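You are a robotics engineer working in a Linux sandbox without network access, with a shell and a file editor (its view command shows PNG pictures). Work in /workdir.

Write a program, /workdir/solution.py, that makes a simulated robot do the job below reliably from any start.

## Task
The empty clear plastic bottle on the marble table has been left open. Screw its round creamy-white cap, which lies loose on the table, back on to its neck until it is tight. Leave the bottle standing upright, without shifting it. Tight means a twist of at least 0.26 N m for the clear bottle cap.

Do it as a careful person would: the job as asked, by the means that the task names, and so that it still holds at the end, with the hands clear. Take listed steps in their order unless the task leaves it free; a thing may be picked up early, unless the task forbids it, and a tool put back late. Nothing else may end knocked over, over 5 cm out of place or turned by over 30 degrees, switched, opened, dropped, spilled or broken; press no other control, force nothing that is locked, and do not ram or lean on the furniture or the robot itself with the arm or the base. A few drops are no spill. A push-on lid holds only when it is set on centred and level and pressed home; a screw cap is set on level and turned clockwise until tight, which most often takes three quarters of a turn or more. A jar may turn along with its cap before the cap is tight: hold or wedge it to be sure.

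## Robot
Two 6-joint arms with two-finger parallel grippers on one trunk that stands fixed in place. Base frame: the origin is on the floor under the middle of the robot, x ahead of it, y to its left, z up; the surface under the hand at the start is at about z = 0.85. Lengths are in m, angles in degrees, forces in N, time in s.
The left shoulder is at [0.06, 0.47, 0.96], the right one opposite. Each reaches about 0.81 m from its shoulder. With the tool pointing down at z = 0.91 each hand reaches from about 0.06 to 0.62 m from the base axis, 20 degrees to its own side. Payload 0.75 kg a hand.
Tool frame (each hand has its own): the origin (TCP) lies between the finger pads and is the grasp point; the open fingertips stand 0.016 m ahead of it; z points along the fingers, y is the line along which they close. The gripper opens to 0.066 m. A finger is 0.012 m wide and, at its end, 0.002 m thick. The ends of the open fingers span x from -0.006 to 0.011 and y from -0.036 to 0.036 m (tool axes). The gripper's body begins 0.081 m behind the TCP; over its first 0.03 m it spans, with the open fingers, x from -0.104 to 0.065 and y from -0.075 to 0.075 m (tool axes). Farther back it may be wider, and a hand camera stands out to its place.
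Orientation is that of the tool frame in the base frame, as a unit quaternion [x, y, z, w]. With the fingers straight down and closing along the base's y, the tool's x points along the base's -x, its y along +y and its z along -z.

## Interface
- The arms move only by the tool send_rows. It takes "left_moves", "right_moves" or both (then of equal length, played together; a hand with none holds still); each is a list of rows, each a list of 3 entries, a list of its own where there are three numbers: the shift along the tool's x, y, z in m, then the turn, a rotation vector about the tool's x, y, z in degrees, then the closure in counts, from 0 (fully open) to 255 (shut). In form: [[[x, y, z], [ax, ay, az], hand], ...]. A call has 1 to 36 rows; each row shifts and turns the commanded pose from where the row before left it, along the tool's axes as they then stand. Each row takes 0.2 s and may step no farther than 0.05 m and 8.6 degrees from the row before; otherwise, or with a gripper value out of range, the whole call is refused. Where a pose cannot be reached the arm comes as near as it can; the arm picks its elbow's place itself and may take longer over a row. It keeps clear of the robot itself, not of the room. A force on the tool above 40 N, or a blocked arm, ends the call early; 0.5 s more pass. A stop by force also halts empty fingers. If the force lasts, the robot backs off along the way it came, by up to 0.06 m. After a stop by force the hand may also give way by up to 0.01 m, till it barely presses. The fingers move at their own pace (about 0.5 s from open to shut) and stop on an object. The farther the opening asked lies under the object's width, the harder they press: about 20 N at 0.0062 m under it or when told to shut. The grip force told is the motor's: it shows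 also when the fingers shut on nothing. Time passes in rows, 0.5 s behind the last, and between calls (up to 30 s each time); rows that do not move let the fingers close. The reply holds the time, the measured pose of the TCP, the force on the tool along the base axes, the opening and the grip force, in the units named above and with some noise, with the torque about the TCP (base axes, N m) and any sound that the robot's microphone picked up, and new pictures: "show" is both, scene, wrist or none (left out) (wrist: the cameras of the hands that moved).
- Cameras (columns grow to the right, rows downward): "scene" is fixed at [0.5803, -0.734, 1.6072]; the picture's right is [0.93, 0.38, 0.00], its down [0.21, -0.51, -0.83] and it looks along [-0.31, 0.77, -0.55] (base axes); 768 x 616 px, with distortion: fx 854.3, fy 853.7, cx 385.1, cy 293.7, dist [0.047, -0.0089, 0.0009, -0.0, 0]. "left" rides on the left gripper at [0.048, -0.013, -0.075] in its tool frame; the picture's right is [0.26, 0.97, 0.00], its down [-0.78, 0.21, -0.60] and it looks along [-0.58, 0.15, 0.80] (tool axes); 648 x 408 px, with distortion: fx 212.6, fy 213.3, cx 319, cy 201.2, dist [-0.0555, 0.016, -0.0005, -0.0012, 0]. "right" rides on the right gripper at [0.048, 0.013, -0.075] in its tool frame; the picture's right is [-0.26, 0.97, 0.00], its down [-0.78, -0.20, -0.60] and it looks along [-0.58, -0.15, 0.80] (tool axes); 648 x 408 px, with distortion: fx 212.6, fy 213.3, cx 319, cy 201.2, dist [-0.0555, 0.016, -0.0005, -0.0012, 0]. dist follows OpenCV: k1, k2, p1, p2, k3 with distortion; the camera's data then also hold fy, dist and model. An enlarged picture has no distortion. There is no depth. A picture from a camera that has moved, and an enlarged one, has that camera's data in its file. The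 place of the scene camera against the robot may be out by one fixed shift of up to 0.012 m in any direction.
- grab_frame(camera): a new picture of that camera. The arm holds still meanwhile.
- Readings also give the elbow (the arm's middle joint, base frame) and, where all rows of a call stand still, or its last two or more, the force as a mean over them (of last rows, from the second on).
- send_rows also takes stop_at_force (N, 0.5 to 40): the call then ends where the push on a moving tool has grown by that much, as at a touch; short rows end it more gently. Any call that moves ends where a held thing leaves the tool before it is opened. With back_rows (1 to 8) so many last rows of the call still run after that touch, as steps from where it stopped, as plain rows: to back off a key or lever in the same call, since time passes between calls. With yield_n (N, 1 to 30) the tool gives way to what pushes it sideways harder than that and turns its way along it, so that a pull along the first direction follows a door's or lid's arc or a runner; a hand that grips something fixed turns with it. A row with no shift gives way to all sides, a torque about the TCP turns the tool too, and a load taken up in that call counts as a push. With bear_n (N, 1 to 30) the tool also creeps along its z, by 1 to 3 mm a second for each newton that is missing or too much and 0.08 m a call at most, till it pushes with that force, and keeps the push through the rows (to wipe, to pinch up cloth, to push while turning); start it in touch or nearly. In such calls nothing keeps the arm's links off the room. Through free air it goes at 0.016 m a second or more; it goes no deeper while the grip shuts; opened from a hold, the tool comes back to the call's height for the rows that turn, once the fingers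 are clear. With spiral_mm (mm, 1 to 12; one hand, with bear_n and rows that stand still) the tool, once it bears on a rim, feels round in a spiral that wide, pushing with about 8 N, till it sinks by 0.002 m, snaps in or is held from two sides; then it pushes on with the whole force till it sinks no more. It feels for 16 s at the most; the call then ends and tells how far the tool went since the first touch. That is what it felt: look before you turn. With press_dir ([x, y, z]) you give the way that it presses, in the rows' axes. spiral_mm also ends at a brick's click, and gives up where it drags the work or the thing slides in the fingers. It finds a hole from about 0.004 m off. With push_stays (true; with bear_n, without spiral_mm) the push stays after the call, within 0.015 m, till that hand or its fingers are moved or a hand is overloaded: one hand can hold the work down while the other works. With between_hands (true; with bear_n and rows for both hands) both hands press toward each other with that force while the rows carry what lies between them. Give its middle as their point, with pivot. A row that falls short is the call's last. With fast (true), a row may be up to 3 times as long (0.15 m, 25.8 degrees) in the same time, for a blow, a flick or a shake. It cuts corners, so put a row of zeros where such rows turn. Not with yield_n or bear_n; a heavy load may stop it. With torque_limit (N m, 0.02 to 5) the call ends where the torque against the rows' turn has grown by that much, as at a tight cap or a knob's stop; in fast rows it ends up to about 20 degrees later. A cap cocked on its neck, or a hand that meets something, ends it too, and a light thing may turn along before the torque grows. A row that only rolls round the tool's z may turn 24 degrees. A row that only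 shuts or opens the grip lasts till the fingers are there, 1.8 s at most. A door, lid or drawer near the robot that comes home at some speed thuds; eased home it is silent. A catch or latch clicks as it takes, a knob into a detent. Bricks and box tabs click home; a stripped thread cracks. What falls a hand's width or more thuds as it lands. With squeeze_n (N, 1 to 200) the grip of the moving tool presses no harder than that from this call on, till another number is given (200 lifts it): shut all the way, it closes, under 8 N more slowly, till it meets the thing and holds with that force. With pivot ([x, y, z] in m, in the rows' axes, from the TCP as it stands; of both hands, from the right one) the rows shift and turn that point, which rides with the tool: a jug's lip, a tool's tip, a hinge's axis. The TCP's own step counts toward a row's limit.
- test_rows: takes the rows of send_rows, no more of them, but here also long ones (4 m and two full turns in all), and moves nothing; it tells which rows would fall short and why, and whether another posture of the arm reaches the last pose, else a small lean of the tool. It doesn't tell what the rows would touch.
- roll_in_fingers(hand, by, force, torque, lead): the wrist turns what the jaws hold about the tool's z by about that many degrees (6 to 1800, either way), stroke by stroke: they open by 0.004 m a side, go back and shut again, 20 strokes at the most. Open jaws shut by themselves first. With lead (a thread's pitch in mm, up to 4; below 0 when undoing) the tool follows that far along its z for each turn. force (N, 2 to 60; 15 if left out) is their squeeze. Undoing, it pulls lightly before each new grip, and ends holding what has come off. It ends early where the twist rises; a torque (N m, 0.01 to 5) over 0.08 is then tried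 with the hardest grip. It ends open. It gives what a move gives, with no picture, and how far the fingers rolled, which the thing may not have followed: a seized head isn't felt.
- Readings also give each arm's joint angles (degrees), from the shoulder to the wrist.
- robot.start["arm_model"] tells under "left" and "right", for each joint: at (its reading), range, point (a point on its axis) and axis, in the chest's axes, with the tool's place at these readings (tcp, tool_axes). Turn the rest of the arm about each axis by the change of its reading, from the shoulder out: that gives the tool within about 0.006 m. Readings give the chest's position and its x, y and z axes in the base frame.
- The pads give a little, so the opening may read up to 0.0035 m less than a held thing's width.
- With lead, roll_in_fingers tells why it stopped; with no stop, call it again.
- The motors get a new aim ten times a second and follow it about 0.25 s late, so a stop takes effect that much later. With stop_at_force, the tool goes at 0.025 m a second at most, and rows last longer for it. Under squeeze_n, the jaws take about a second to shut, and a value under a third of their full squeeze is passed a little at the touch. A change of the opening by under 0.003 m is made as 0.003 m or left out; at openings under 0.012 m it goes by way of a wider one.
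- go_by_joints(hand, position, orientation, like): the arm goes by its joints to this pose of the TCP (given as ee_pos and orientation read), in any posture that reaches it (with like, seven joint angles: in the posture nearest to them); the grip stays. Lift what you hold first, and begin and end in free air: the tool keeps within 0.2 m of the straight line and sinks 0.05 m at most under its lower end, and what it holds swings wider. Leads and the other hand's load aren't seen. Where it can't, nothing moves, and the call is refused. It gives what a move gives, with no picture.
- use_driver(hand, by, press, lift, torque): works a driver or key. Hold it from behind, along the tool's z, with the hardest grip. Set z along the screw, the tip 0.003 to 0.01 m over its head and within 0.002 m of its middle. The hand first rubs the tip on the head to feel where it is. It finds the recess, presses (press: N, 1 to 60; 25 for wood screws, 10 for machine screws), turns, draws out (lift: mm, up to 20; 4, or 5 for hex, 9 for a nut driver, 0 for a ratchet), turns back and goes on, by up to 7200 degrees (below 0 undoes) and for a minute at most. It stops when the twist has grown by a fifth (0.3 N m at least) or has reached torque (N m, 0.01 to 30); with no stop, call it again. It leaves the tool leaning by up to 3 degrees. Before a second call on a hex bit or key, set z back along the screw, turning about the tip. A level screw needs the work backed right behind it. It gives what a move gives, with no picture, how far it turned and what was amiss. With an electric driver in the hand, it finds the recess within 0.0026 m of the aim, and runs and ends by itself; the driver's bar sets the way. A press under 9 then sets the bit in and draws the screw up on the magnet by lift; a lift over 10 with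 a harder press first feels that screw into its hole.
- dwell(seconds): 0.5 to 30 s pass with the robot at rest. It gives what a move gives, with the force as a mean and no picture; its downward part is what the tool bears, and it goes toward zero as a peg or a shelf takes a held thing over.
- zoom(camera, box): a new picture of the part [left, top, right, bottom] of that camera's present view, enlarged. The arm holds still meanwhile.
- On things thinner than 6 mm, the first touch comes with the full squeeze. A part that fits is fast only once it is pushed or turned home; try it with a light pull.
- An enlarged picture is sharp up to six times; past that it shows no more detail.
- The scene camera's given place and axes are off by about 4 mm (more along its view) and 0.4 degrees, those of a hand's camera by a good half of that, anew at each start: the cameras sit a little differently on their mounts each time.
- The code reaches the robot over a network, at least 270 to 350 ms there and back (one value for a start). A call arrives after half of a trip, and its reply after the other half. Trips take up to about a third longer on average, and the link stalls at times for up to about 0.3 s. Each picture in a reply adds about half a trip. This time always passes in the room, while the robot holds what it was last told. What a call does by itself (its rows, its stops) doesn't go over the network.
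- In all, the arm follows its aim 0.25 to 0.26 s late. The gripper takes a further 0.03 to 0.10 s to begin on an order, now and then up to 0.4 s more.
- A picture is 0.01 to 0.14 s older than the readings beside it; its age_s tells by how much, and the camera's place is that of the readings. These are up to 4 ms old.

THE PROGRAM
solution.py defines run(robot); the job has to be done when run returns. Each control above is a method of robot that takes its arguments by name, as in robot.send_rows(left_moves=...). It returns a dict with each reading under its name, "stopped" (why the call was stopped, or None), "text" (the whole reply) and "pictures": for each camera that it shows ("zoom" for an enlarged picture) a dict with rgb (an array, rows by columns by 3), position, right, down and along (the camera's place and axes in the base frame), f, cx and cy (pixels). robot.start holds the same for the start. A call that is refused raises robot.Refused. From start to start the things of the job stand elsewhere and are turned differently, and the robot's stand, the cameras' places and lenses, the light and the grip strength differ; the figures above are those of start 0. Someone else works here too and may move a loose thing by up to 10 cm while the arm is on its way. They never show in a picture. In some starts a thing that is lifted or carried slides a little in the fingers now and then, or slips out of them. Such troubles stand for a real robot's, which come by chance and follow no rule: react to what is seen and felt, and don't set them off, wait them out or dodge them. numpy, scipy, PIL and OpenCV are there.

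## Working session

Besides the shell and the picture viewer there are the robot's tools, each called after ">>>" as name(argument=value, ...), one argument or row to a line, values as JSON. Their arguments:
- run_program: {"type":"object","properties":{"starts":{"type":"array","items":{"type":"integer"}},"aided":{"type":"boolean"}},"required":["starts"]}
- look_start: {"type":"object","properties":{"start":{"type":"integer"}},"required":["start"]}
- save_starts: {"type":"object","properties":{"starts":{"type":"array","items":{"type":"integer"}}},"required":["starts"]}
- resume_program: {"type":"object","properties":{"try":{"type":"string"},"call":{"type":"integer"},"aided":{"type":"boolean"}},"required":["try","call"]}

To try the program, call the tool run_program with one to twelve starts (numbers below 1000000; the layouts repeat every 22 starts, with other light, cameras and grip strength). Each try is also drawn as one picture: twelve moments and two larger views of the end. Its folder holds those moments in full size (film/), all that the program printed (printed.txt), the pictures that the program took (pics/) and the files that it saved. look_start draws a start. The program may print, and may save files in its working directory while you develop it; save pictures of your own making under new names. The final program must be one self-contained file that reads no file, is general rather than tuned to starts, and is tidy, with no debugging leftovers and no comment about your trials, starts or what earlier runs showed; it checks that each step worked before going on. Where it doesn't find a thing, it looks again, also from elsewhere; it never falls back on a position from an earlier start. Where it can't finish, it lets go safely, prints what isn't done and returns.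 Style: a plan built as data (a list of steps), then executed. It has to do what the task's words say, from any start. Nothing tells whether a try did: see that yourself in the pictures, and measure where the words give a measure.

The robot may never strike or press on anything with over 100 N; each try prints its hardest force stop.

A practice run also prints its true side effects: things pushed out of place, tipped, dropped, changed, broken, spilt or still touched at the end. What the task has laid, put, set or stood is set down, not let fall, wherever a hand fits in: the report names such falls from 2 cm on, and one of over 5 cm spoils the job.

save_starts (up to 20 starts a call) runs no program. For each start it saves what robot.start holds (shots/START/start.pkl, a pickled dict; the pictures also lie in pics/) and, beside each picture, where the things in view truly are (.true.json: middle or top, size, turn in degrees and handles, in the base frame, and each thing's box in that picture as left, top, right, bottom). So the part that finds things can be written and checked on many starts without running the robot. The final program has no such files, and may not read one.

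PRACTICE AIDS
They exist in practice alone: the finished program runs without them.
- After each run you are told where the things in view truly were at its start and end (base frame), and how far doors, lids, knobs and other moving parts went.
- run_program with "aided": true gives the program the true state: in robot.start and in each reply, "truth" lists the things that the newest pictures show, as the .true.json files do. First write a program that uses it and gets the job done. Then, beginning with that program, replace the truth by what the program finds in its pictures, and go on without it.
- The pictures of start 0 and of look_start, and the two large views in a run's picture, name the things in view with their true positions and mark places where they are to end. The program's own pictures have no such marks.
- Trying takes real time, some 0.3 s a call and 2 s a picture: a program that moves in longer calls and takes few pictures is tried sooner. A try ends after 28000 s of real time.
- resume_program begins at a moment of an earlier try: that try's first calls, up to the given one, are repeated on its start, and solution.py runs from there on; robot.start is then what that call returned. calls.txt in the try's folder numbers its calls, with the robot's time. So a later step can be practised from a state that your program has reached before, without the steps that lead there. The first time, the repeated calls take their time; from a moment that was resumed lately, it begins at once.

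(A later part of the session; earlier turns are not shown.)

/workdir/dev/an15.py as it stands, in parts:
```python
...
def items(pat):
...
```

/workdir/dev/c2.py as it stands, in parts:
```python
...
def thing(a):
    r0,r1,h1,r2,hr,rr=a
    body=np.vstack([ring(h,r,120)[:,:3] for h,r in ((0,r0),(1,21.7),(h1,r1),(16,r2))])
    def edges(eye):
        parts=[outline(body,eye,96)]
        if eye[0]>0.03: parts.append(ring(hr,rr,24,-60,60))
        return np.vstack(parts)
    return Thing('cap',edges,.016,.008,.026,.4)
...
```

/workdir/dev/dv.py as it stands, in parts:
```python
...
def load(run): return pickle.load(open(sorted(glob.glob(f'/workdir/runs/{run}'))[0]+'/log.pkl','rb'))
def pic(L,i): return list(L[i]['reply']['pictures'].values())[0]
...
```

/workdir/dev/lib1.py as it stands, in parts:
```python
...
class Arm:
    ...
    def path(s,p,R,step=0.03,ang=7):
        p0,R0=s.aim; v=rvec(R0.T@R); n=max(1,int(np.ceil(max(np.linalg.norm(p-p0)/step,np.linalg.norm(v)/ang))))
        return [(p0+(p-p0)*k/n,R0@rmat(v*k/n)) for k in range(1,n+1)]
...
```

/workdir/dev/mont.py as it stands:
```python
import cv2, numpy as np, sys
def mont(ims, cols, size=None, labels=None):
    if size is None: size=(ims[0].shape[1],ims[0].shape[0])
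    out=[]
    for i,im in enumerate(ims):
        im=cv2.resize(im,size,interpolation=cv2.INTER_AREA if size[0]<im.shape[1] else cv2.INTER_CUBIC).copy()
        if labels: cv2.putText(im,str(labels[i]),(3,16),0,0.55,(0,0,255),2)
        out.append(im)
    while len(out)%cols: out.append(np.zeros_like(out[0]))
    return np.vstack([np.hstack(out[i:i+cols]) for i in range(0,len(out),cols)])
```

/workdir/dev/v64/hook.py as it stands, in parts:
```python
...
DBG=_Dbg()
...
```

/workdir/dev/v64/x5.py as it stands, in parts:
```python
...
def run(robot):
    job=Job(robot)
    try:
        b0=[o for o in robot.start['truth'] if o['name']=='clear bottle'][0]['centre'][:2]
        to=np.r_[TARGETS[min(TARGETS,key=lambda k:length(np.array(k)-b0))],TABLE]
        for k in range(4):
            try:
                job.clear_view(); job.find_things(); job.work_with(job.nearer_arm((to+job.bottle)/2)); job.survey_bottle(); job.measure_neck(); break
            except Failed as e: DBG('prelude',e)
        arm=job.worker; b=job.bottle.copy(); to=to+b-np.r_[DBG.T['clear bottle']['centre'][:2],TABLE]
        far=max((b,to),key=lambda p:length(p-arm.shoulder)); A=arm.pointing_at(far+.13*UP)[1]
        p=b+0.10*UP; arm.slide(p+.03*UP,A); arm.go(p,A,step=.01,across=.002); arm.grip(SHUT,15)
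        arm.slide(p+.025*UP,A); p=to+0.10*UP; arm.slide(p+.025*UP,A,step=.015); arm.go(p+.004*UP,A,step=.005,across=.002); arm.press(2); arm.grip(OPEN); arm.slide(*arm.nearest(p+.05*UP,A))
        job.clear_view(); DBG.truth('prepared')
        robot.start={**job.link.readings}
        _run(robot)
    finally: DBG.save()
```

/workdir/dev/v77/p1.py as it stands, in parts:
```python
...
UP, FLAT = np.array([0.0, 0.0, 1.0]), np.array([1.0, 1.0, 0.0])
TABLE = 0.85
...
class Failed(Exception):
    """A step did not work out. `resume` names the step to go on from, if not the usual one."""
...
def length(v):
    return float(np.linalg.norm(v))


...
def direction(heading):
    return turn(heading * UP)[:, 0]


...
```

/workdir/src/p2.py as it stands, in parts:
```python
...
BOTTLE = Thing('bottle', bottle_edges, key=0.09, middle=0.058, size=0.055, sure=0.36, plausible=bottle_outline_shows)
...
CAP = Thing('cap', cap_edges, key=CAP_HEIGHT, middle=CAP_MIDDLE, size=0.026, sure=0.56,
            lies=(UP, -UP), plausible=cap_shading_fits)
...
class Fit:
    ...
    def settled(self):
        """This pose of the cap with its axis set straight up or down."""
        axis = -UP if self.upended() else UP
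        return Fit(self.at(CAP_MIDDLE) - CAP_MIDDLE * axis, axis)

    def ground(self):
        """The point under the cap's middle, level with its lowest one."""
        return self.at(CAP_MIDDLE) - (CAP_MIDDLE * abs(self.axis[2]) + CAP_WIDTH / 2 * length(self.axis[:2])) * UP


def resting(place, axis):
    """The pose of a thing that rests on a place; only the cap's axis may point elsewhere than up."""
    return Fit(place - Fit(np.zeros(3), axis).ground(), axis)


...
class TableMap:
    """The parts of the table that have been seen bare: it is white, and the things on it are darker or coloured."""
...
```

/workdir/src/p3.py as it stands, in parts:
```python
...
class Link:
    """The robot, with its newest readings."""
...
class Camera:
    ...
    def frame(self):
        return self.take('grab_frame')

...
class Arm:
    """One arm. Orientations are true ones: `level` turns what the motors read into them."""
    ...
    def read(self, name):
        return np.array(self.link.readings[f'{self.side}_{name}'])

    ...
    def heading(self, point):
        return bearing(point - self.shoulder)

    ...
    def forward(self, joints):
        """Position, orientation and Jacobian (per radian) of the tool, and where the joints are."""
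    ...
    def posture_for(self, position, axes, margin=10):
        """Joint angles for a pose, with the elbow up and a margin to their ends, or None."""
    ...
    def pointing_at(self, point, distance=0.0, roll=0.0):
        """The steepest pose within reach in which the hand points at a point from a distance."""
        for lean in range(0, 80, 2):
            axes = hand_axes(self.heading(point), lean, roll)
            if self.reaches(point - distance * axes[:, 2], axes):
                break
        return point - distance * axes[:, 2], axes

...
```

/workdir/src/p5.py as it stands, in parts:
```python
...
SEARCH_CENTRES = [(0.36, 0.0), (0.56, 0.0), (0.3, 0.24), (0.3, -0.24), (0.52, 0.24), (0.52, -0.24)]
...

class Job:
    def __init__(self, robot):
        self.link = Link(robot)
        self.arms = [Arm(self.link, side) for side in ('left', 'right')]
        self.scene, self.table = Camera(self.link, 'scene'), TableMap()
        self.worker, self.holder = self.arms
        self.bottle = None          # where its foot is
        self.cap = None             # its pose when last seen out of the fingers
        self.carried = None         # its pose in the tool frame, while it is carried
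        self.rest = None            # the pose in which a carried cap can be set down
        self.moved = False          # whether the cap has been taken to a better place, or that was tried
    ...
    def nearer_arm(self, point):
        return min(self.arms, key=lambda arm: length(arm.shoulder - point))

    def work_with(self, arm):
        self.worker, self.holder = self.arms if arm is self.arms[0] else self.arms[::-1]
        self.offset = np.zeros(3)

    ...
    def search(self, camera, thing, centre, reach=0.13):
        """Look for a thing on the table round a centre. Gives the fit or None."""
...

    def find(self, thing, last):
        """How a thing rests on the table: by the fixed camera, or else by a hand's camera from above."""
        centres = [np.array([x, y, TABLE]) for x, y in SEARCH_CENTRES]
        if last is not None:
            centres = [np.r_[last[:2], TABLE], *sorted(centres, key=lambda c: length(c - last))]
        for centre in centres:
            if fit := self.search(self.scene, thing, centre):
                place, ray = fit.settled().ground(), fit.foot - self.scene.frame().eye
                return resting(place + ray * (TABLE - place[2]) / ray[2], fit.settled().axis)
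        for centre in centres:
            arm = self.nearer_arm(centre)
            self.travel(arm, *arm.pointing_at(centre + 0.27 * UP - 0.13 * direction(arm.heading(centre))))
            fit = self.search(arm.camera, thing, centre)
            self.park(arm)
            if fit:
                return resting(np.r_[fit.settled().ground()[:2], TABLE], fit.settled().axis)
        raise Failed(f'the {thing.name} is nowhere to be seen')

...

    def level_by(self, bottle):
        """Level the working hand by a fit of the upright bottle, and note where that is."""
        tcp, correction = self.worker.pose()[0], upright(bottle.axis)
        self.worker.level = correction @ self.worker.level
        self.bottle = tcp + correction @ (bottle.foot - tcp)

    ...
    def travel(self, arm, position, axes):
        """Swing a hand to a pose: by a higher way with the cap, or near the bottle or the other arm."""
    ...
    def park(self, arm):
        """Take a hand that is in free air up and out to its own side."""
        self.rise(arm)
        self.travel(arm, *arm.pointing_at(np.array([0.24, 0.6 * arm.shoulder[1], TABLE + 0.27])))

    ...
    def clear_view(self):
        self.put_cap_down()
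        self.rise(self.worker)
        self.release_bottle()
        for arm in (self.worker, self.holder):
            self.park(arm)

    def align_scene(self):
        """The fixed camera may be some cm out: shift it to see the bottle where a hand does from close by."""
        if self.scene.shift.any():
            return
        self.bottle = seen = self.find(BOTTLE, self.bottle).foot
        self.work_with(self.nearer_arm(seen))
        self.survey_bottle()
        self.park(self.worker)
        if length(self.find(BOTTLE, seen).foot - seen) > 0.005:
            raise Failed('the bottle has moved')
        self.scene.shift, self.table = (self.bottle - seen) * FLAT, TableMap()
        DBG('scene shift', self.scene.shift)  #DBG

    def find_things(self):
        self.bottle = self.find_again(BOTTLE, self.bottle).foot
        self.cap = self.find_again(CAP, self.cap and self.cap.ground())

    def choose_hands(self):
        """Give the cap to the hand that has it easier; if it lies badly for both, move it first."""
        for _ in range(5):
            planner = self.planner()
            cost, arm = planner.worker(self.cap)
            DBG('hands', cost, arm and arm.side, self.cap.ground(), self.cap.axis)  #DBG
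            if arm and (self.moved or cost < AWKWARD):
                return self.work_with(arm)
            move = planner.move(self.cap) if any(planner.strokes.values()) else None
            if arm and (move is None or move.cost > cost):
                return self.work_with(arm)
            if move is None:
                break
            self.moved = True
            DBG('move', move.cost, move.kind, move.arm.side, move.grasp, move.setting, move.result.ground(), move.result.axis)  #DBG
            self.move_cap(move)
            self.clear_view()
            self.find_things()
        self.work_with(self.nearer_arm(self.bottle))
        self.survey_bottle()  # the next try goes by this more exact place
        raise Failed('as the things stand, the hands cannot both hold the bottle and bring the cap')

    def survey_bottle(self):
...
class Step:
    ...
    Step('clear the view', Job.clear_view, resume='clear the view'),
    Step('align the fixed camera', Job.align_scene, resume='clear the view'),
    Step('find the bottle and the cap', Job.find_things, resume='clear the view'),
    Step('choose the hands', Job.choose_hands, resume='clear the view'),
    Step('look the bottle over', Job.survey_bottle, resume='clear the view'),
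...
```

```bash
cd /workdir; python - <<'P'
import sys; sys.path.insert(0,'dev')
from dv import *
L=load('086_start174')
ims=[cv2.imdecode(pic(L,i)['jpg'],1)[...,::-1] for i in (3,4,5)]
cv2.imwrite('view/a.png',np.hstack([cv2.resize(np.ascontiguousarray(i),(600,481)) for i in ims]))
P
```

```text
(no output)
```

View /workdir/view/a.png

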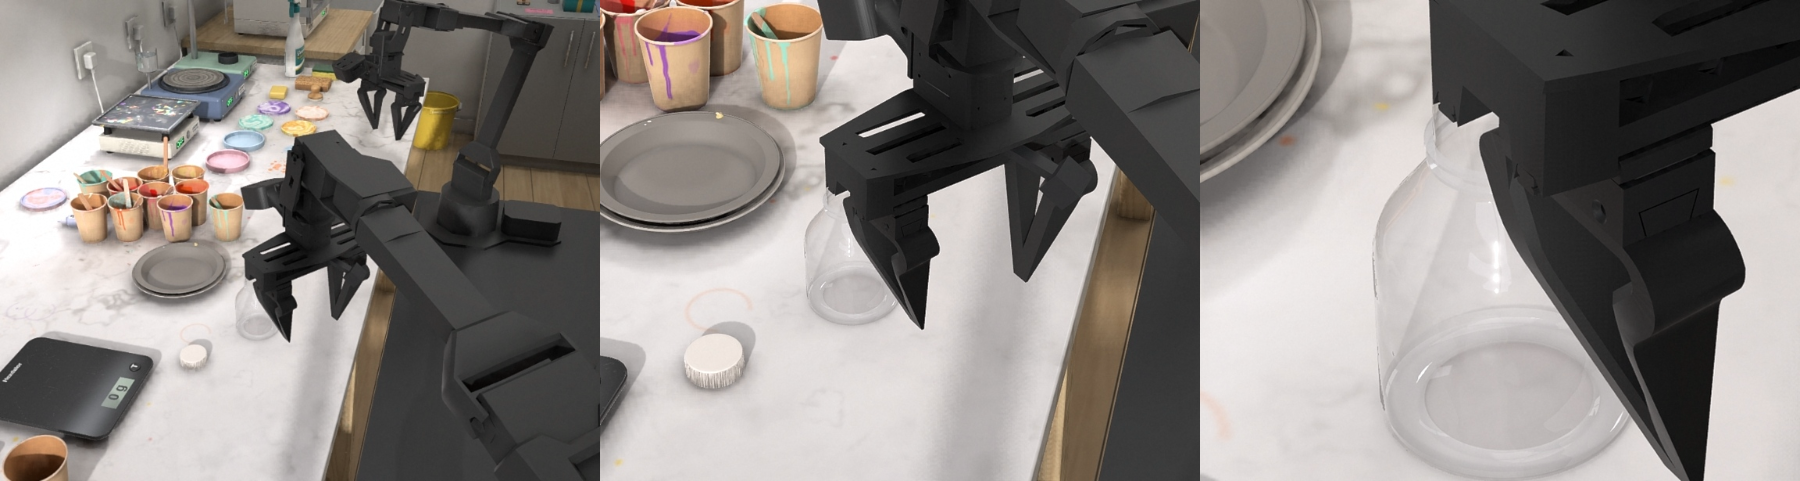

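```bash
cd /workdir; cat > dev/an40.py <<'P'
from dv import *
exec(''.join(open(f'src/p{i}.py').read() for i in (1,2,3)))
class R: 
    Refused=Exception
eyes={}
for f in sorted(glob.glob('shots/*/start.pkl')):
    n=int(f.split('/')[1])%22
    if n in eyes: continue
    s=pickle.load(open(f,'rb')); eyes[n]=np.array(s['pictures']['scene']['position']); R.start=s
print({k:v.round(2).tolist() for k,v in sorted(eyes.items())})
link=Link(R); arms=[Arm(link,s) for s in('left','right')]
pts=np.array([[x,y,z] for x in np.arange(.25,.56,.03) for y in np.arange(-.22,.23,.04) for z in (.86,.94)])
def hidden(arm,pose,eye):
    j=arm.posture_for(*pose)
    if j is None: return np.nan
    P=arm.forward(j)[3]
    body=np.vstack([arm.body(j),np.linspace(P[1],P[2],12)]); t=cKDTree(body)
    return np.mean([t.query(np.linspace(p,eye,80))[0].min()<0.03 for p in pts])
for x,y,z in [(.24,.282,.27),(.15,.282,.27),(.12,.25,.27),(.12,.25,.2),(.2,.4,.27),(.15,.282,.2),(.1,.2,.25),(.06,.22,.25),(.25,.47,.25),(.25,.47,.2),(.24,.6,.2)]:
    out=[]
    for n,e in sorted(eyes.items()):
        out.append(sum(hidden(a,a.pointing_at(np.array([x,y*np.sign(a.shoulder[1]),TABLE+z])),e) for a in arms))
    print((x,y,z),np.round(np.array(out)*100))
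P
python dev/an40.py
```

```text
{0: [0.58, -0.73, 1.61], 1: [0.97, 0.5, 1.63], 2: [0.18, -0.02, 1.78], 3: [0.54, -0.27, 1.7], 4: [0.31, -1.47, 2.14], 5: [0.2, -0.92, 1.6], 6: [0.53, 0.02, 1.71], 7: [-0.44, -0.6, 1.65], 8: [0.85, -0.05, 1.4], 9: [0.1, -0.18, 1.73], 10: [0.99, -0.53, 1.56], 11: [0.19, 0.02, 1.71], 12: [0.11, 0.02, 1.74], 13: [0.48, 0.11, 1.73], 14: [-0.37, 0.96, 1.88], 15: [0.03, -1.61, 2.12], 16: [0.34, -0.01, 1.72], 17: [0.42, 0.47, 1.43], 18: [0.26, -0.05, 1.73], 19: [0.5, 0.11, 1.7], 20: [0.25, -1.5, 2.15], 21: [-0.14, -0.41, 1.38]}
(0.24, 0.282, 0.27) [ 0.  0.  0.  1. 25. 37.  0. 19.  0. 12.  0.  0.  0.  0. 60. 38.  0.  5.  1.  0. 28. 19.]
(0.15, 0.282, 0.27) [ 0.  0.  0.  0.  0.  6.  0. 48.  0.  8.  0.  0.  0.  0. 78. 13.  0.  0.  0.  0.  3. 65.]
(0.12, 0.25, 0.27) [ 0.  0.  0.  0.  0.  0.  0. 64.  0.  3.  0.  0.  1.  0. 78.  5.  0.  0.  0.  0.  0. 89.]
(0.12, 0.25, 0.2) [ 0.  0.  0.  0.  0.  0.  0. 75.  0.  1.  0.  0.  0.  0. 69.  5.  0.  0.  0.  0.  0. 91.]
(0.2, 0.4, 0.27) [ 0.  0.  0.  0. 20. 49.  0.  8.  0.  0.  0.  0.  0.  0. 51. 47.  0.  0.  0.  0. 27.  3.]
(0.15, 0.282, 0.2) [ 0.  0.  0.  0.  0.  8.  0. 56.  0.  5.  0.  0.  1.  0. 67. 14.  0.  0.  0.  0.  2. 67.]
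(0.1, 0.2, 0.25) [ 0.  0.  0.  0.  0.  0.  0. 78.  0.  2.  0.  0.  0.  0. 70.  1.  0.  0.  0.  0.  0. 85.]
(0.06, 0.22, 0.25) [ 0.  0.  0.  0.  0.  0.  0. 88.  0.  0.  0.  0.  0.  0. 65.  0.  0.  0.  0.  0.  0. 95.]
(0.25, 0.47, 0.25) [ 0.  0.  0.  0. 35. 88.  0.  3.  0.  0.  0.  0.  0.  0. 39. 71.  0.  0.  0.  0. 42.  0.]
(0.25, 0.47, 0.2) [ 0.  0.  0.  0. 26. 69.  0.  3.  0.  0.  0.  0.  0.  0. 34. 56.  0.  0.  0.  0. 31.  0.]
(0.24, 0.6, 0.2) [ 0.  0.  0.  0.  5. 26.  0. 13.  0.  0.  0.  0.  0.  0. 29. 26.  0.  0.  0.  0.  9.  3.]
```

```bash
cd /workdir; python - <<'P'
s=open('src/p5.py').read()
a=s.index('    def find(self, thing, last):'); b=s.index('    def level_by(self')
s=s[:a]+'''    def spot(self, thing, last):
        """How a thing rests on the table, by the fixed camera; or None."""
        for centre in search_centres(last):
            if fit := self.search(self.scene, thing, centre):
                place, ray = fit.settled().ground(), fit.foot - self.scene.frame().eye
                return resting(place + ray * (TABLE - place[2]) / ray[2], fit.settled().axis)
        return None

    def scout(self, thing, last):
        """How a thing rests on the table, by the hands' cameras from above."""
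        for centre in search_centres(last):
            arm = self.nearer_arm(centre)
            self.travel(arm, *arm.pointing_at(centre + 0.27 * UP - 0.13 * direction(arm.heading(centre))))
            fit = self.search(arm.camera, thing, centre)
            self.park(arm)
            if fit:
                return resting(np.r_[fit.settled().ground()[:2], TABLE], fit.settled().axis)
        raise Failed(f'the {thing.name} is nowhere to be seen')

'''+s[b:]
s=s.replace('''

class Job:''','''

def search_centres(last):
    """Where to look for a thing, beginning at its last place if it has one."""
    centres = [np.array([x, y, TABLE]) for x, y in SEARCH_CENTRES]
    return centres if last is None else [np.r_[last[:2], TABLE], *sorted(centres, key=lambda c: length(c - last))]


class Job:''')
a=s.index('    def align_scene(self):'); b=s.index('    def choose_hands(self')
s=s[:a]+'''    def find_bottle(self):
        """The fixed camera may be some cm out: it is shifted to see the bottle where a hand does from close by."""
        seen = self.spot(BOTTLE, self.bottle)
        self.bottle = (seen or self.scout(BOTTLE, self.bottle)).foot
        self.work_with(self.nearer_arm(self.bottle))
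        self.survey_bottle()
        self.park(self.worker)
        if seen and length(error := (self.bottle - seen.foot) * FLAT) > 0.005:
            again = self.spot(BOTTLE, seen.foot)
            if again and length(again.foot - seen.foot) < 0.005:
                self.scene.shift, self.table = self.scene.shift + error, TableMap()
        DBG('scene shift', self.scene.shift)  #DBG

    def find_cap(self):
        last = self.cap and self.cap.ground()
        self.cap = self.spot(CAP, last) or self.scout(CAP, last)
        if last is not None and length(self.cap.ground() - last) < 0.03:  # unmoved: a hand's close look was more exact
            self.cap = resting(last, self.cap.axis)

'''+s[b:]
s=s.replace('''            self.clear_view()
            self.find_things()
        self.work_with(self.nearer_arm(self.bottle))
        self.survey_bottle()  # the next try goes by this more exact place
''','''            self.clear_view()
            self.find_cap()
''')
s=s.replace('''    Step('align the fixed camera', Job.align_scene, resume='clear the view'),
    Step('find the bottle and the cap', Job.find_things, resume='clear the view'),
''','''    Step('find the bottle', Job.find_bottle, resume='clear the view'),
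    Step('find the cap', Job.find_cap, resume='clear the view'),
''')
open('src/p5.py','w').write(s)
s=open('src/x5.py').read()
s=s.replace("job.find_things();","job.find_bottle(); job.find_cap();")
open('src/x5.py','w').write(s)
P
grep -n 'self.find(\|find_things\|find_again' src/p5.py; sed -n '/def choose_hands/,/def measure_neck/p' src/p5.py; dev/mk x5
```

```text
    def choose_hands(self):
        """Give the cap to the hand that has it easier; if it lies badly for both, move it first."""
        for _ in range(5):
            planner = self.planner()
            cost, arm = planner.worker(self.cap)
            DBG('hands', cost, arm and arm.side, self.cap.ground(), self.cap.axis)  #DBG
            if arm and (self.moved or cost < AWKWARD):
                return self.work_with(arm)
            move = planner.move(self.cap) if any(planner.strokes.values()) else None
            if arm and (move is None or move.cost > cost):
                return self.work_with(arm)
            if move is None:
                break
            self.moved = True
            DBG('move', move.cost, move.kind, move.arm.side, move.grasp, move.setting, move.result.ground(), move.result.axis)  #DBG
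            self.move_cap(move)
            self.clear_view()
            self.find_cap()
        raise Failed('as the things stand, the hands cannot both hold the bottle and bring the cap')

    def survey_bottle(self):
        arm = self.worker
        self.travel(arm, *arm.pointing_at(self.bottle, 0.21))
        fit = self.search(arm.camera, NEAR_BOTTLE, self.bottle, reach=0.045)
        if not fit:
            raise Failed('the bottle is not where it was')
        self.level_by(fit)
        self.travel(arm, *arm.pointing_at(self.bottle, 0.17))
        self.view_bottle((0.003, 0.003, 1.0))

    def measure_neck(self):
1786 solution.py
```

>>> run_program(
  starts=[130,16,6,121,160],
  aided=true,
)

```text
start 130: the program ran to its end; ended at 717 s after 500 calls; force stops 1, the hardest at 40 N; side effects: none; picture: runs/087_start130/film.png
truly, at the start (base frame, m): clear bottle middle [0.395, 0.004, 0.906], turned 99.0 degrees; clear bottle cap middle [0.47, 0.11, 0.858], turned -90.0 degrees; scale tare button middle [0.544, 0.165, 0.869], slid to -0.0 (shut 0.0, open 0.002); clean paper cup middle [0.55, 0.4, 0.892], turned -80.0 degrees; scale middle [0.63, 0.22, 0.859], turned -90.0 degrees; clean paper cup middle [0.54, 0.495, 0.892], turned -125.0 degrees; steel plate middle [0.583, -0.103, 0.864], turned -90.0 degrees; steel plate middle [0.583, -0.102, 0.86], turned -90.0 degrees; short stirring stick middle [0.55, -0.269, 0.896], turned -3.0 degrees; mint-stained paper cup middle [0.544, -0.266, 0.892], turned -90.0 degrees; clean stirring stick middle [0.675, 0.42, 0.855], turned -88.0 degrees; clean stirring stick middle [0.693, 0.417, 0.855], turned -90.0 degrees
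truly, at the end (base frame, m): clear bottle middle [0.429, -0.055, 0.906], turned 100.0 degrees; clear bottle cap middle [0.429, -0.055, 0.957], turned -32.0 degrees; clean paper cup middle [0.55, 0.4, 0.892], turned -80.0 degrees; short stirring stick middle [0.55, -0.269, 0.896], turned -3.0 degrees; scale tare button middle [0.544, 0.165, 0.869], slid to -0.0 (shut 0.0, open 0.002); mint-stained paper cup middle [0.544, -0.266, 0.892], turned -90.0 degrees; clean paper cup middle [0.54, 0.495, 0.892], turned -125.0 degrees
truly, parts that move: scale tare button slides from 0 (shut) to 2 (open) mm: -0 at the start, -0 to -0 on the way, -0 at the end
Could not see that the cap sits level: the cap sits askew.
Could not set the cap on the neck: the right hand was stopped on its way.
The cap is tight on the upright bottle.

start 16: the program ran to its end; ended at 505 s after 357 calls; force stops 0; side effects: none; picture: runs/087_start16/film.png
truly, at the start (base frame, m): clear bottle middle [0.402, -0.127, 0.906], turned 113.0 degrees; clear bottle cap middle [0.47, 0.01, 0.858], turned -90.0 degrees; short stirring stick middle [0.55, -0.369, 0.896], turned -3.0 degrees; mint-stained paper cup middle [0.545, -0.366, 0.892], turned -90.0 degrees; steel plate middle [0.583, -0.203, 0.864], turned -90.0 degrees; steel plate middle [0.583, -0.202, 0.86], turned -90.0 degrees; scale tare button middle [0.544, 0.065, 0.869], slid to -0.0 (shut 0.0, open 0.002); purple-stained paper cup middle [0.643, -0.333, 0.892], turned -90.0 degrees; orange-stained paper cup middle [0.637, -0.406, 0.892], turned -90.0 degrees; marbled stirring stick middle [0.691, -0.374, 0.906], turned 157.0 degrees; scale middle [0.63, 0.12, 0.859], turned -90.0 degrees;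 pink-smeared stirring stick middle [0.726, -0.3, 0.913], turned 161.0 degrees; cream-stained stirring stick middle [0.659, -0.465, 0.903], turned 179.0 degrees; pink-stained paper cup middle [0.703, -0.374, 0.892], turned -90.0 degrees; mint-stained stirring stick middle [0.745, -0.328, 0.91], turned -60.0 degrees; cream-stained paper cup middle [0.671, -0.469, 0.892], turned -90.0 degrees
truly, at the end (base frame, m): clear bottle middle [0.455, -0.075, 0.906], turned 112.0 degrees; clear bottle cap middle [0.455, -0.075, 0.957], turned -30.0 degrees; clean paper cup middle [0.55, 0.3, 0.892], turned -80.0 degrees; clean paper cup middle [0.54, 0.395, 0.892], turned -125.0 degrees; short stirring stick middle [0.55, -0.369, 0.896], turned -3.0 degrees; mint-stained paper cup middle [0.545, -0.366, 0.892], turned -90.0 degrees; clean paper cup middle [0.55, 0.49, 0.892], turned -40.0 degrees; scale tare button middle [0.544, 0.065, 0.869], slid to -0.0 (shut 0.0, open 0.002); steel plate middle [0.583, -0.203, 0.864], turned -90.0 degrees; steel plate middle [0.583, -0.202, 0.86], turned -90.0 degrees
truly, parts that move: scale tare button slides from 0 (shut) to 2 (open) mm: -0 at the start, -0 to -0 on the way, -0 at the end
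The cap is tight on the upright bottle.

start 6: the program ran to its end; ended at 445 s after 320 calls; force stops 0; side effects: none; picture: runs/087_start6/film.png
truly, at the start (base frame, m): clear bottle middle [0.372, 0.06, 0.906], turned -43.0 degrees; clear bottle cap middle [0.52, 0.01, 0.858], turned -90.0 degrees; scale tare button middle [0.594, 0.065, 0.869], slid to -0.0 (shut 0.0, open 0.002); clean paper cup middle [0.6, 0.3, 0.892], turned -80.0 degrees; clean paper cup middle [0.59, 0.395, 0.892], turned -125.0 degrees; scale middle [0.68, 0.12, 0.859], turned -90.0 degrees; steel plate middle [0.633, -0.203, 0.864], turned -90.0 degrees; steel plate middle [0.633, -0.202, 0.86], turned -90.0 degrees
truly, at the end (base frame, m): clear bottle middle [0.449, 0.092, 0.906], turned -38.0 degrees; clear bottle cap middle [0.449, 0.092, 0.957], turned 20.0 degrees; clean paper cup middle [0.6, 0.3, 0.892], turned -80.0 degrees; clean paper cup middle [0.59, 0.395, 0.892], turned -125.0 degrees
truly, parts that move: scale tare button slides from 0 (shut) to 2 (open) mm: -0 at the start, -0 to -0 on the way, -0 at the end
The cap is tight on the upright bottle.

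start 121: the program ran to its end; ended at 405 s after 298 calls; force stops 0; side effects: none; picture: runs/087_start121/film.png
truly, at the start (base frame, m): clear bottle middle [0.354, -0.112, 0.906], turned -106.0 degrees; clear bottle cap middle [0.47, -0.04, 0.858], turned -90.0 degrees; scale tare button middle [0.544, 0.015, 0.869], slid to -0.0 (shut 0.0, open 0.002); clean paper cup middle [0.55, 0.25, 0.892], turned -80.0 degrees; steel plate middle [0.583, -0.253, 0.864], turned -90.0 degrees; steel plate middle [0.583, -0.252, 0.86], turned -90.0 degrees; short stirring stick middle [0.55, -0.419, 0.896], turned -3.0 degrees; mint-stained paper cup middle [0.545, -0.416, 0.892], turned -90.0 degrees; scale middle [0.63, 0.07, 0.859], turned -90.0 degrees; clean paper cup middle [0.54, 0.345, 0.892], turned -125.0 degrees
truly, at the end (base frame, m): clear bottle middle [0.425, -0.109, 0.906], turned -107.0 degrees; clear bottle cap middle [0.425, -0.109, 0.957], turned 2.0 degrees; clean paper cup middle [0.54, 0.345, 0.892], turned -125.0 degrees; clean paper cup middle [0.55, 0.25, 0.892], turned -80.0 degrees; short stirring stick middle [0.55, -0.419, 0.896], turned -3.0 degrees; mint-stained paper cup middle [0.545, -0.416, 0.892], turned -90.0 degrees; clean paper cup middle [0.55, 0.44, 0.892], turned -40.0 degrees; steel plate middle [0.583, -0.253, 0.864], turned -90.0 degrees; steel plate middle [0.583, -0.252, 0.86], turned -90.0 degrees
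truly, parts that move: scale tare button slides from 0 (shut) to 2 (open) mm: -0 at the start, -0 to -0 on the way, -0 at the end
The cap is tight on the upright bottle.

start 160: the program ran to its end; ended at 502 s after 363 calls; force stops 0; side effects: none; picture: runs/087_start160/film.png
truly, at the start (base frame, m): clear bottle middle [0.372, 0.06, 0.906], turned -43.0 degrees; clear bottle cap middle [0.52, 0.01, 0.858], turned -90.0 degrees; scale tare button middle [0.594, 0.065, 0.869], slid to -0.0 (shut 0.0, open 0.002); clean paper cup middle [0.6, 0.3, 0.892], turned -80.0 degrees; clean paper cup middle [0.59, 0.395, 0.892], turned -125.0 degrees; scale middle [0.68, 0.12, 0.859], turned -90.0 degrees; steel plate middle [0.633, -0.203, 0.864], turned -90.0 degrees; steel plate middle [0.633, -0.202, 0.86], turned -90.0 degrees
truly, at the end (base frame, m): clear bottle middle [0.451, 0.091, 0.906], turned -42.0 degrees; clear bottle cap middle [0.451, 0.091, 0.957], turned 15.0 degrees; short stirring stick middle [0.6, -0.369, 0.896], turned -3.0 degrees; mint-stained paper cup middle [0.595, -0.366, 0.892], turned -90.0 degrees; clean paper cup middle [0.6, 0.3, 0.892], turned -80.0 degrees; clean paper cup middle [0.59, 0.395, 0.892], turned -125.0 degrees
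truly, parts that move: scale tare button slides from 0 (shut) to 2 (open) mm: -0 at the start, -0 to -0 on the way, -0 at the end
The cap is tight on the upright bottle.
```

```bash
cd /workdir; sed -n '/== pick up the cap/,$p' runs/087_start130/log.txt | grep -v -e settle -e travel -e 'fit bottle' -e ' carried ' -e 'T turned' -e KEEP | grep -v 'fit cap [lr]' | sed -E 's/ +/ /g; s/tle\[/[/; s/ y-?[0-9.]+//g' | cut -c1-190 | head -100; grep -h -e '] hands' -e '] move' runs/087*/log.txt | cut -c1-200
```

```text
[154] == pick up the cap 223.6
[157] search cap right [0.3097 0.0809 0.8594] [(0.77, 2), (0.42, 175), (0.41, 175), (0.39, 177), (0.19, 5), (0.14, 9)]
[158] grasp [12. 64.7 12. ] 65
[171] T before pick [0.42, -0.056, 0.906] t0 cap[0.31, 0.079, 0.858] t0
[172] T picked 0.042 33.0 [0.42, -0.056, 0.906] t0 cap[0.312, 0.077, 0.858] t0
[173] T lifted [0.42, -0.056, 0.906] t0 cap[0.311, 0.077, 0.877] t1
[175] == carry the cap to the bottle 248.6
[178] T over [0.42, -0.056, 0.906] t0 cap[0.427, -0.049, 1.002] t1
[182] == hold the bottle 256.4
[183] by joints [ 55.6196 -3.8604 138.3967 -0.0193 -42.496 -0.0412] [ 55.5634 -3.6837 138.3323 0.2804 -42.1102 -0.1331] 262.9
[194] T before grip [0.42, -0.056, 0.906] t0 cap[0.428, -0.05, 0.999] t1
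[195] T light grip 0.0534 [0.42, -0.056, 0.906] t0 cap[0.428, -0.05, 0.999] t1
[197] T pressed 0.053 [ 0.4292 -0.0495 0.9336] [-5.3 6.6 11.7] [0.421, -0.057, 0.906] t0 cap[0.428, -0.05, 0.999] t1
[197] == set the cap on the neck 282.9
[211] T miss [-0.5 -0.4 4.4] piv -13 [0.421, -0.057, 0.906] t0 cap[0.42, -0.058, 0.974] t2
[212] down
[216] T miss [-0.2 0.3 -1.4] piv -13 [0.422, -0.057, 0.906] t0 cap[0.421, -0.057, 0.968] t2
[216] recentre
[218] spiral
[222] T miss [ 0.6 0.2 -9.4] piv -15 [0.421, -0.057, 0.906] t0 cap[0.421, -0.057, 0.96] t0
[222] T released [0.421, -0.057, 0.906] t0 cap[0.421, -0.057, 0.96] t0
[222] == see that the cap sits level 305.6
[224] stroke 10 118.43111576438706 68.43111576438706
[227] fit cap astray 0.62 [ 0.4247 -0.0566 0.9499] [ -6. -36.] [ 2.9 -3.6 -3.9]
[227] FAILED the cap sits askew
[227] T [0.422, -0.058, 0.906] t0 cap[0.421, -0.058, 0.96] t0
[227] == set the cap on the neck 314.1
[230] fit cap astray 0.66 [ 0.4274 -0.0575 0.9505] [-20.6 -29.8] [ 2.5 -3.7 -3.3]
[244] fit cap astray 0.67 [ 0.425 -0.0621 0.9489] [1. 0.5] [ 4.1 -4. -3.1]
[247] # send_rows stopped in row 3 (right hand): the force on the tool passed its limit at 40 N (the readings are from after the stop); the commanded pose is now the measured one []
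[248] T pulled 19.3 [-18.3 -22.1 -9. ] [0.421, -0.058, 0.906] t0 cap[0.421, -0.058, 0.98] t0
[248] FAILED the right hand was stopped on its way
[248] T [0.421, -0.058, 0.906] t0 cap[0.421, -0.058, 0.98] t0
[248] == clear the view 345.9
[250] T holder open [ 0.4291 -0.051 0.9339] 0.0655 [0.421, -0.058, 0.906] t0 cap[0.409, -0.07, 1.019] t1
[252] T holder up [ 0.4284 -0.0518 0.9435] [ 2.9 -1.5 -4.1] [0.421, -0.058, 0.906] t0 cap[0.409, -0.07, 1.02] t1
[256] by joints [ 50.8088 -19.0803 98.3866 -6.0487 98.7838 3.7063] [ 50.8357 -17.9003 99.3521 -5.7551 98.2786 3.2379] 361.8
[261] T set down [0.421, -0.058, 0.906] t0 cap[0.316, 0.081, 0.86] t6
[262] T opened [0.421, -0.058, 0.906] t0 cap[0.316, 0.082, 0.858] t0
[263] T off [0.421, -0.058, 0.906] t0 cap[0.316, 0.082, 0.858] t0
[266] == find the bottle 384.2
[268] search bottle scene [ 0.4245 -0.0621 0.85 ] [(0.47, 0), (0.47, 0), (0.31, 1), (0.19, 0), (0.14, 1), (0.14, 0)]
[273] search bottle right [ 0.4247 -0.0619 0.85 ] [(0.49, 0), (0.48, 0), (0.22, 10)]
[279] scene shift [ 0.0047 -0.0128 0. ]
[279] == find the cap 398.6
[281] search cap scene [ 0.4245 -0.0617 0.85 ] [(0.36, 179), (0.27, 0), (0.27, 0), (0.26, 0), (0.24, 0), (0.24, 1)]
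[282] fit cap scene 0.4 [0.321 0.0782 0.8687] [ 1. -0.5] [ 5.2 -3.9 2.7]
[284] search cap scene [0.36 0. 0.85] [(0.69, 1), (0.35, 179), (0.35, 179), (0.25, 1), (0.25, 0), (0.24, 0)]
[285] fit cap scene 0.79 [0.3204 0.0781 0.853 ] [-0.9 -1.2] [ 4.3 -4. 3. ]
[286] == choose the hands 398.6
[286] hands 37.0 right [0.3193 0.0779 0.85 ] [0. 0. 1.]
[286] == look the bottle over 398.6
[289] search bottle right [ 0.4237 -0.0624 0.8476] [(0.48, 0), (0.18, 11), (0.15, 5)]
[293] == measure the neck 409.2
[299] neck [ 0.4236 -0.0621 0.847 -0. -0. ] [ 3.3561 0.2262 -0. ] [ 3.8128 0.4548 -0.0058]
[299] == line up the holding hand 419.1
[300] by joints [ 55.6412 -3.7277 137.8949 -0.0192 -42.127 -0.0412] [ 55.6539 -3.811 137.8161 0.4187 -41.3237 -0.1595] 424.4
[301] view 1.49 [ 0.0092 -0.0555 0.241 ]
[306] view 1.49 [-0.0559 0.0719 0.2487]
[311] fingers 0.44 [0.44 0.74] [ 0.3 -12.2 8.4] [ 0.7 1.6 -5.4]
[312] view 1.49 [0.0406 0.0079 0.2506]
[320] view 1.49 [-0.0291 -0.0526 0.2377]
[325] fingers 0.69 [0.69 0.69] [ 3.8 -10.2 7.6] [-0.1 -0.2 -0.7]
[328] by joints [ 50.8411 -19.0436 98.3567 -6.0923 98.8371 3.7924] [ 50.8943 -17.8037 99.1771 -5.862 98.4318 3.6307] 478.6
[328] == pick up the cap 478.6
[331] search cap right [0.3193 0.0779 0.85 ] [(0.76, 2), (0.43, 176), (0.42, 175), (0.42, 175), (0.16, 5), (0.15, 7)]
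[332] grasp [12. 64.4 12. ] 64
[342] T before pick [0.421, -0.058, 0.906] t0 cap[0.316, 0.082, 0.858] t0
[343] T picked 0.042 33.2 [0.421, -0.058, 0.906] t0 cap[0.316, 0.081, 0.859] t1
[344] T lifted [0.421, -0.058, 0.906] t0 cap[0.317, 0.084, 0.89] t1
[346] == carry the cap to the bottle 499.0
[349] T over [0.421, -0.058, 0.906] t0 cap[0.429, -0.051, 0.998] t1
[353] == hold the bottle 506.9
[354] by joints [ 55.6372 -3.4834 137.9017 -0.0191 -42.3781 -0.0413] [ 55.7263 -3.3704 137.8518 0.5251 -42.087 -0.3835] 513.4
[363] T before grip [0.421, -0.058, 0.906] t0 cap[0.428, -0.051, 1.002] t1
[364] T light grip 0.0498 [0.422, -0.058, 0.906] t0 cap[0.428, -0.051, 1.003] t1
[366] T pressed 0.0481 [ 0.4309 -0.0507 0.9373] [-5.5 4.3 11.2] [0.423, -0.058, 0.906] t0 cap[0.428, -0.051, 1.003] t1
[366] == set the cap on the neck 530.0
[377] T miss [-0.5 -0.4 4.5] piv -13 [0.424, -0.058, 0.906] t0 cap[0.423, -0.059, 0.975] t1
[378] down
[382] T miss [-0.7 0.2 0.5] piv -13 [0.424, -0.058, 0.906] t0 cap[0.423, -0.058, 0.97] t2
[382] recentre
[384] spiral
[388] T miss [-0.2 -0.2 -7.8] piv -15 [0.424, -0.058, 0.906] t0 cap[0.424, -0.058, 0.96] t0
[388] T released [0.424, -0.058, 0.906] t0 cap[0.424, -0.058, 0.96] t0
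[388] == see that the cap sits level 549.9
[390] stroke 10 118.2263753248974 68.2263753248974
[393] fit cap astray 0.61 [ 0.4266 -0.0613 0.9485] [0.9 1.5] [ 1.7 -3.1 -3.5]
[393] == screw the cap tight 558.4
[395] stroke 10 118.2263753248974 68.2263753248974
[404] T before regrip [0.425, -0.058, 0.906] t0 cap[0.425, -0.058, 0.96] t0
[417] T before regrip [0.426, -0.057, 0.906] t0 cap[0.426, -0.057, 0.96] t0
[429] T before regrip [0.427, -0.057, 0.906] t0 cap[0.427, -0.057, 0.959] t0
[442] T before regrip [0.427, -0.056, 0.906] t0 cap[0.427, -0.056, 0.959] t0
[455] T before regrip [0.428, -0.056, 0.906] t0 cap[0.428, -0.056, 0.958] t0
[464] T before regrip [0.429, -0.055, 0.906] t0 cap[0.429, -0.055, 0.958] t0
[483] T before regrip [0.429, -0.055, 0.906] t0 cap[0.429, -0.055, 0.957] t0
[488] == let go 694.0
[490] T worker up [0.429, -0.055, 0.906] t0 cap[0.429, -0.055, 0.957] t0
[491] T holder open [ 0.433 -0.0474 0.9291] 0.0657 [0.429, -0.055, 0.906] t0 cap[0.429, -0.055, 0.957] t0
[74] hands inf None [ 0.4678 -0.038   0.85  ] [0. 0. 1.]
[74] move 68.0767026218021 carry left Grasp(cost=np.float64(49.64616804180905), heading=-71.26609930915674, lean=24, roll=0.0) Grasp(cost=np.float64(24.0), heading=-57.47523523340017, lean=24, roll=0.
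[119] hands 4.25 right [0.3618 0.0016 0.8487] [0. 0. 1.]
[78] hands 106.0 left [0.4737 0.106  0.85  ] [0. 0. 1.]
[78] move 45.92653018041387 carry left Grasp(cost=np.float64(1.25), heading=-51.350188226782706, lean=0, roll=0.0) Grasp(cost=np.float64(0.0), heading=-56.3133211527194, lean=0, roll=0.0) [0.32 0.08 0
[110] hands 40.0 right [0.3097 0.0809 0.8594] [0. 0. 1.]
[286] hands 37.0 right [0.3193 0.0779 0.85  ] [0. 0. 1.]
[80] hands inf None [0.4676 0.0103 0.85  ] [0. 0. 1.]
[80] move 80.52219826883714 carry left Grasp(cost=np.float64(33.41498770904056), heading=-58.44685405600999, lean=12, roll=0.0) Grasp(cost=np.float64(12.0), heading=-55.679313813854186, lean=12, roll=
[126] hands 40.0 right [0.3434 0.0613 0.8522] [0. 0. 1.]
[92] hands inf None [0.5172 0.0183 0.85  ] [0. 0. 1.]
[92] move 98.69257220654862 carry right Grasp(cost=np.float64(38.5), heading=66.87674568923492, lean=36, roll=0.0) Grasp(cost=np.float64(39.75), heading=90.24630474267128, lean=36, roll=0.0) [0.34 0.0
[132] hands 41.0 left [0.343  0.0057 0.8535] [0. 0. 1.]
[96] hands inf None [0.5195 0.0151 0.85  ] [0. 0. 1.]
[96] move 69.77454257561712 carry right Grasp(cost=np.float64(37.25), heading=56.55943889197838, lean=36, roll=0.0) Grasp(cost=np.float64(37.25), heading=66.31580806026976, lean=36, roll=0.0) [ 0.36 -
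[136] hands 37.0 left [ 0.361  -0.029   0.8524] [0. 0. 1.]
```

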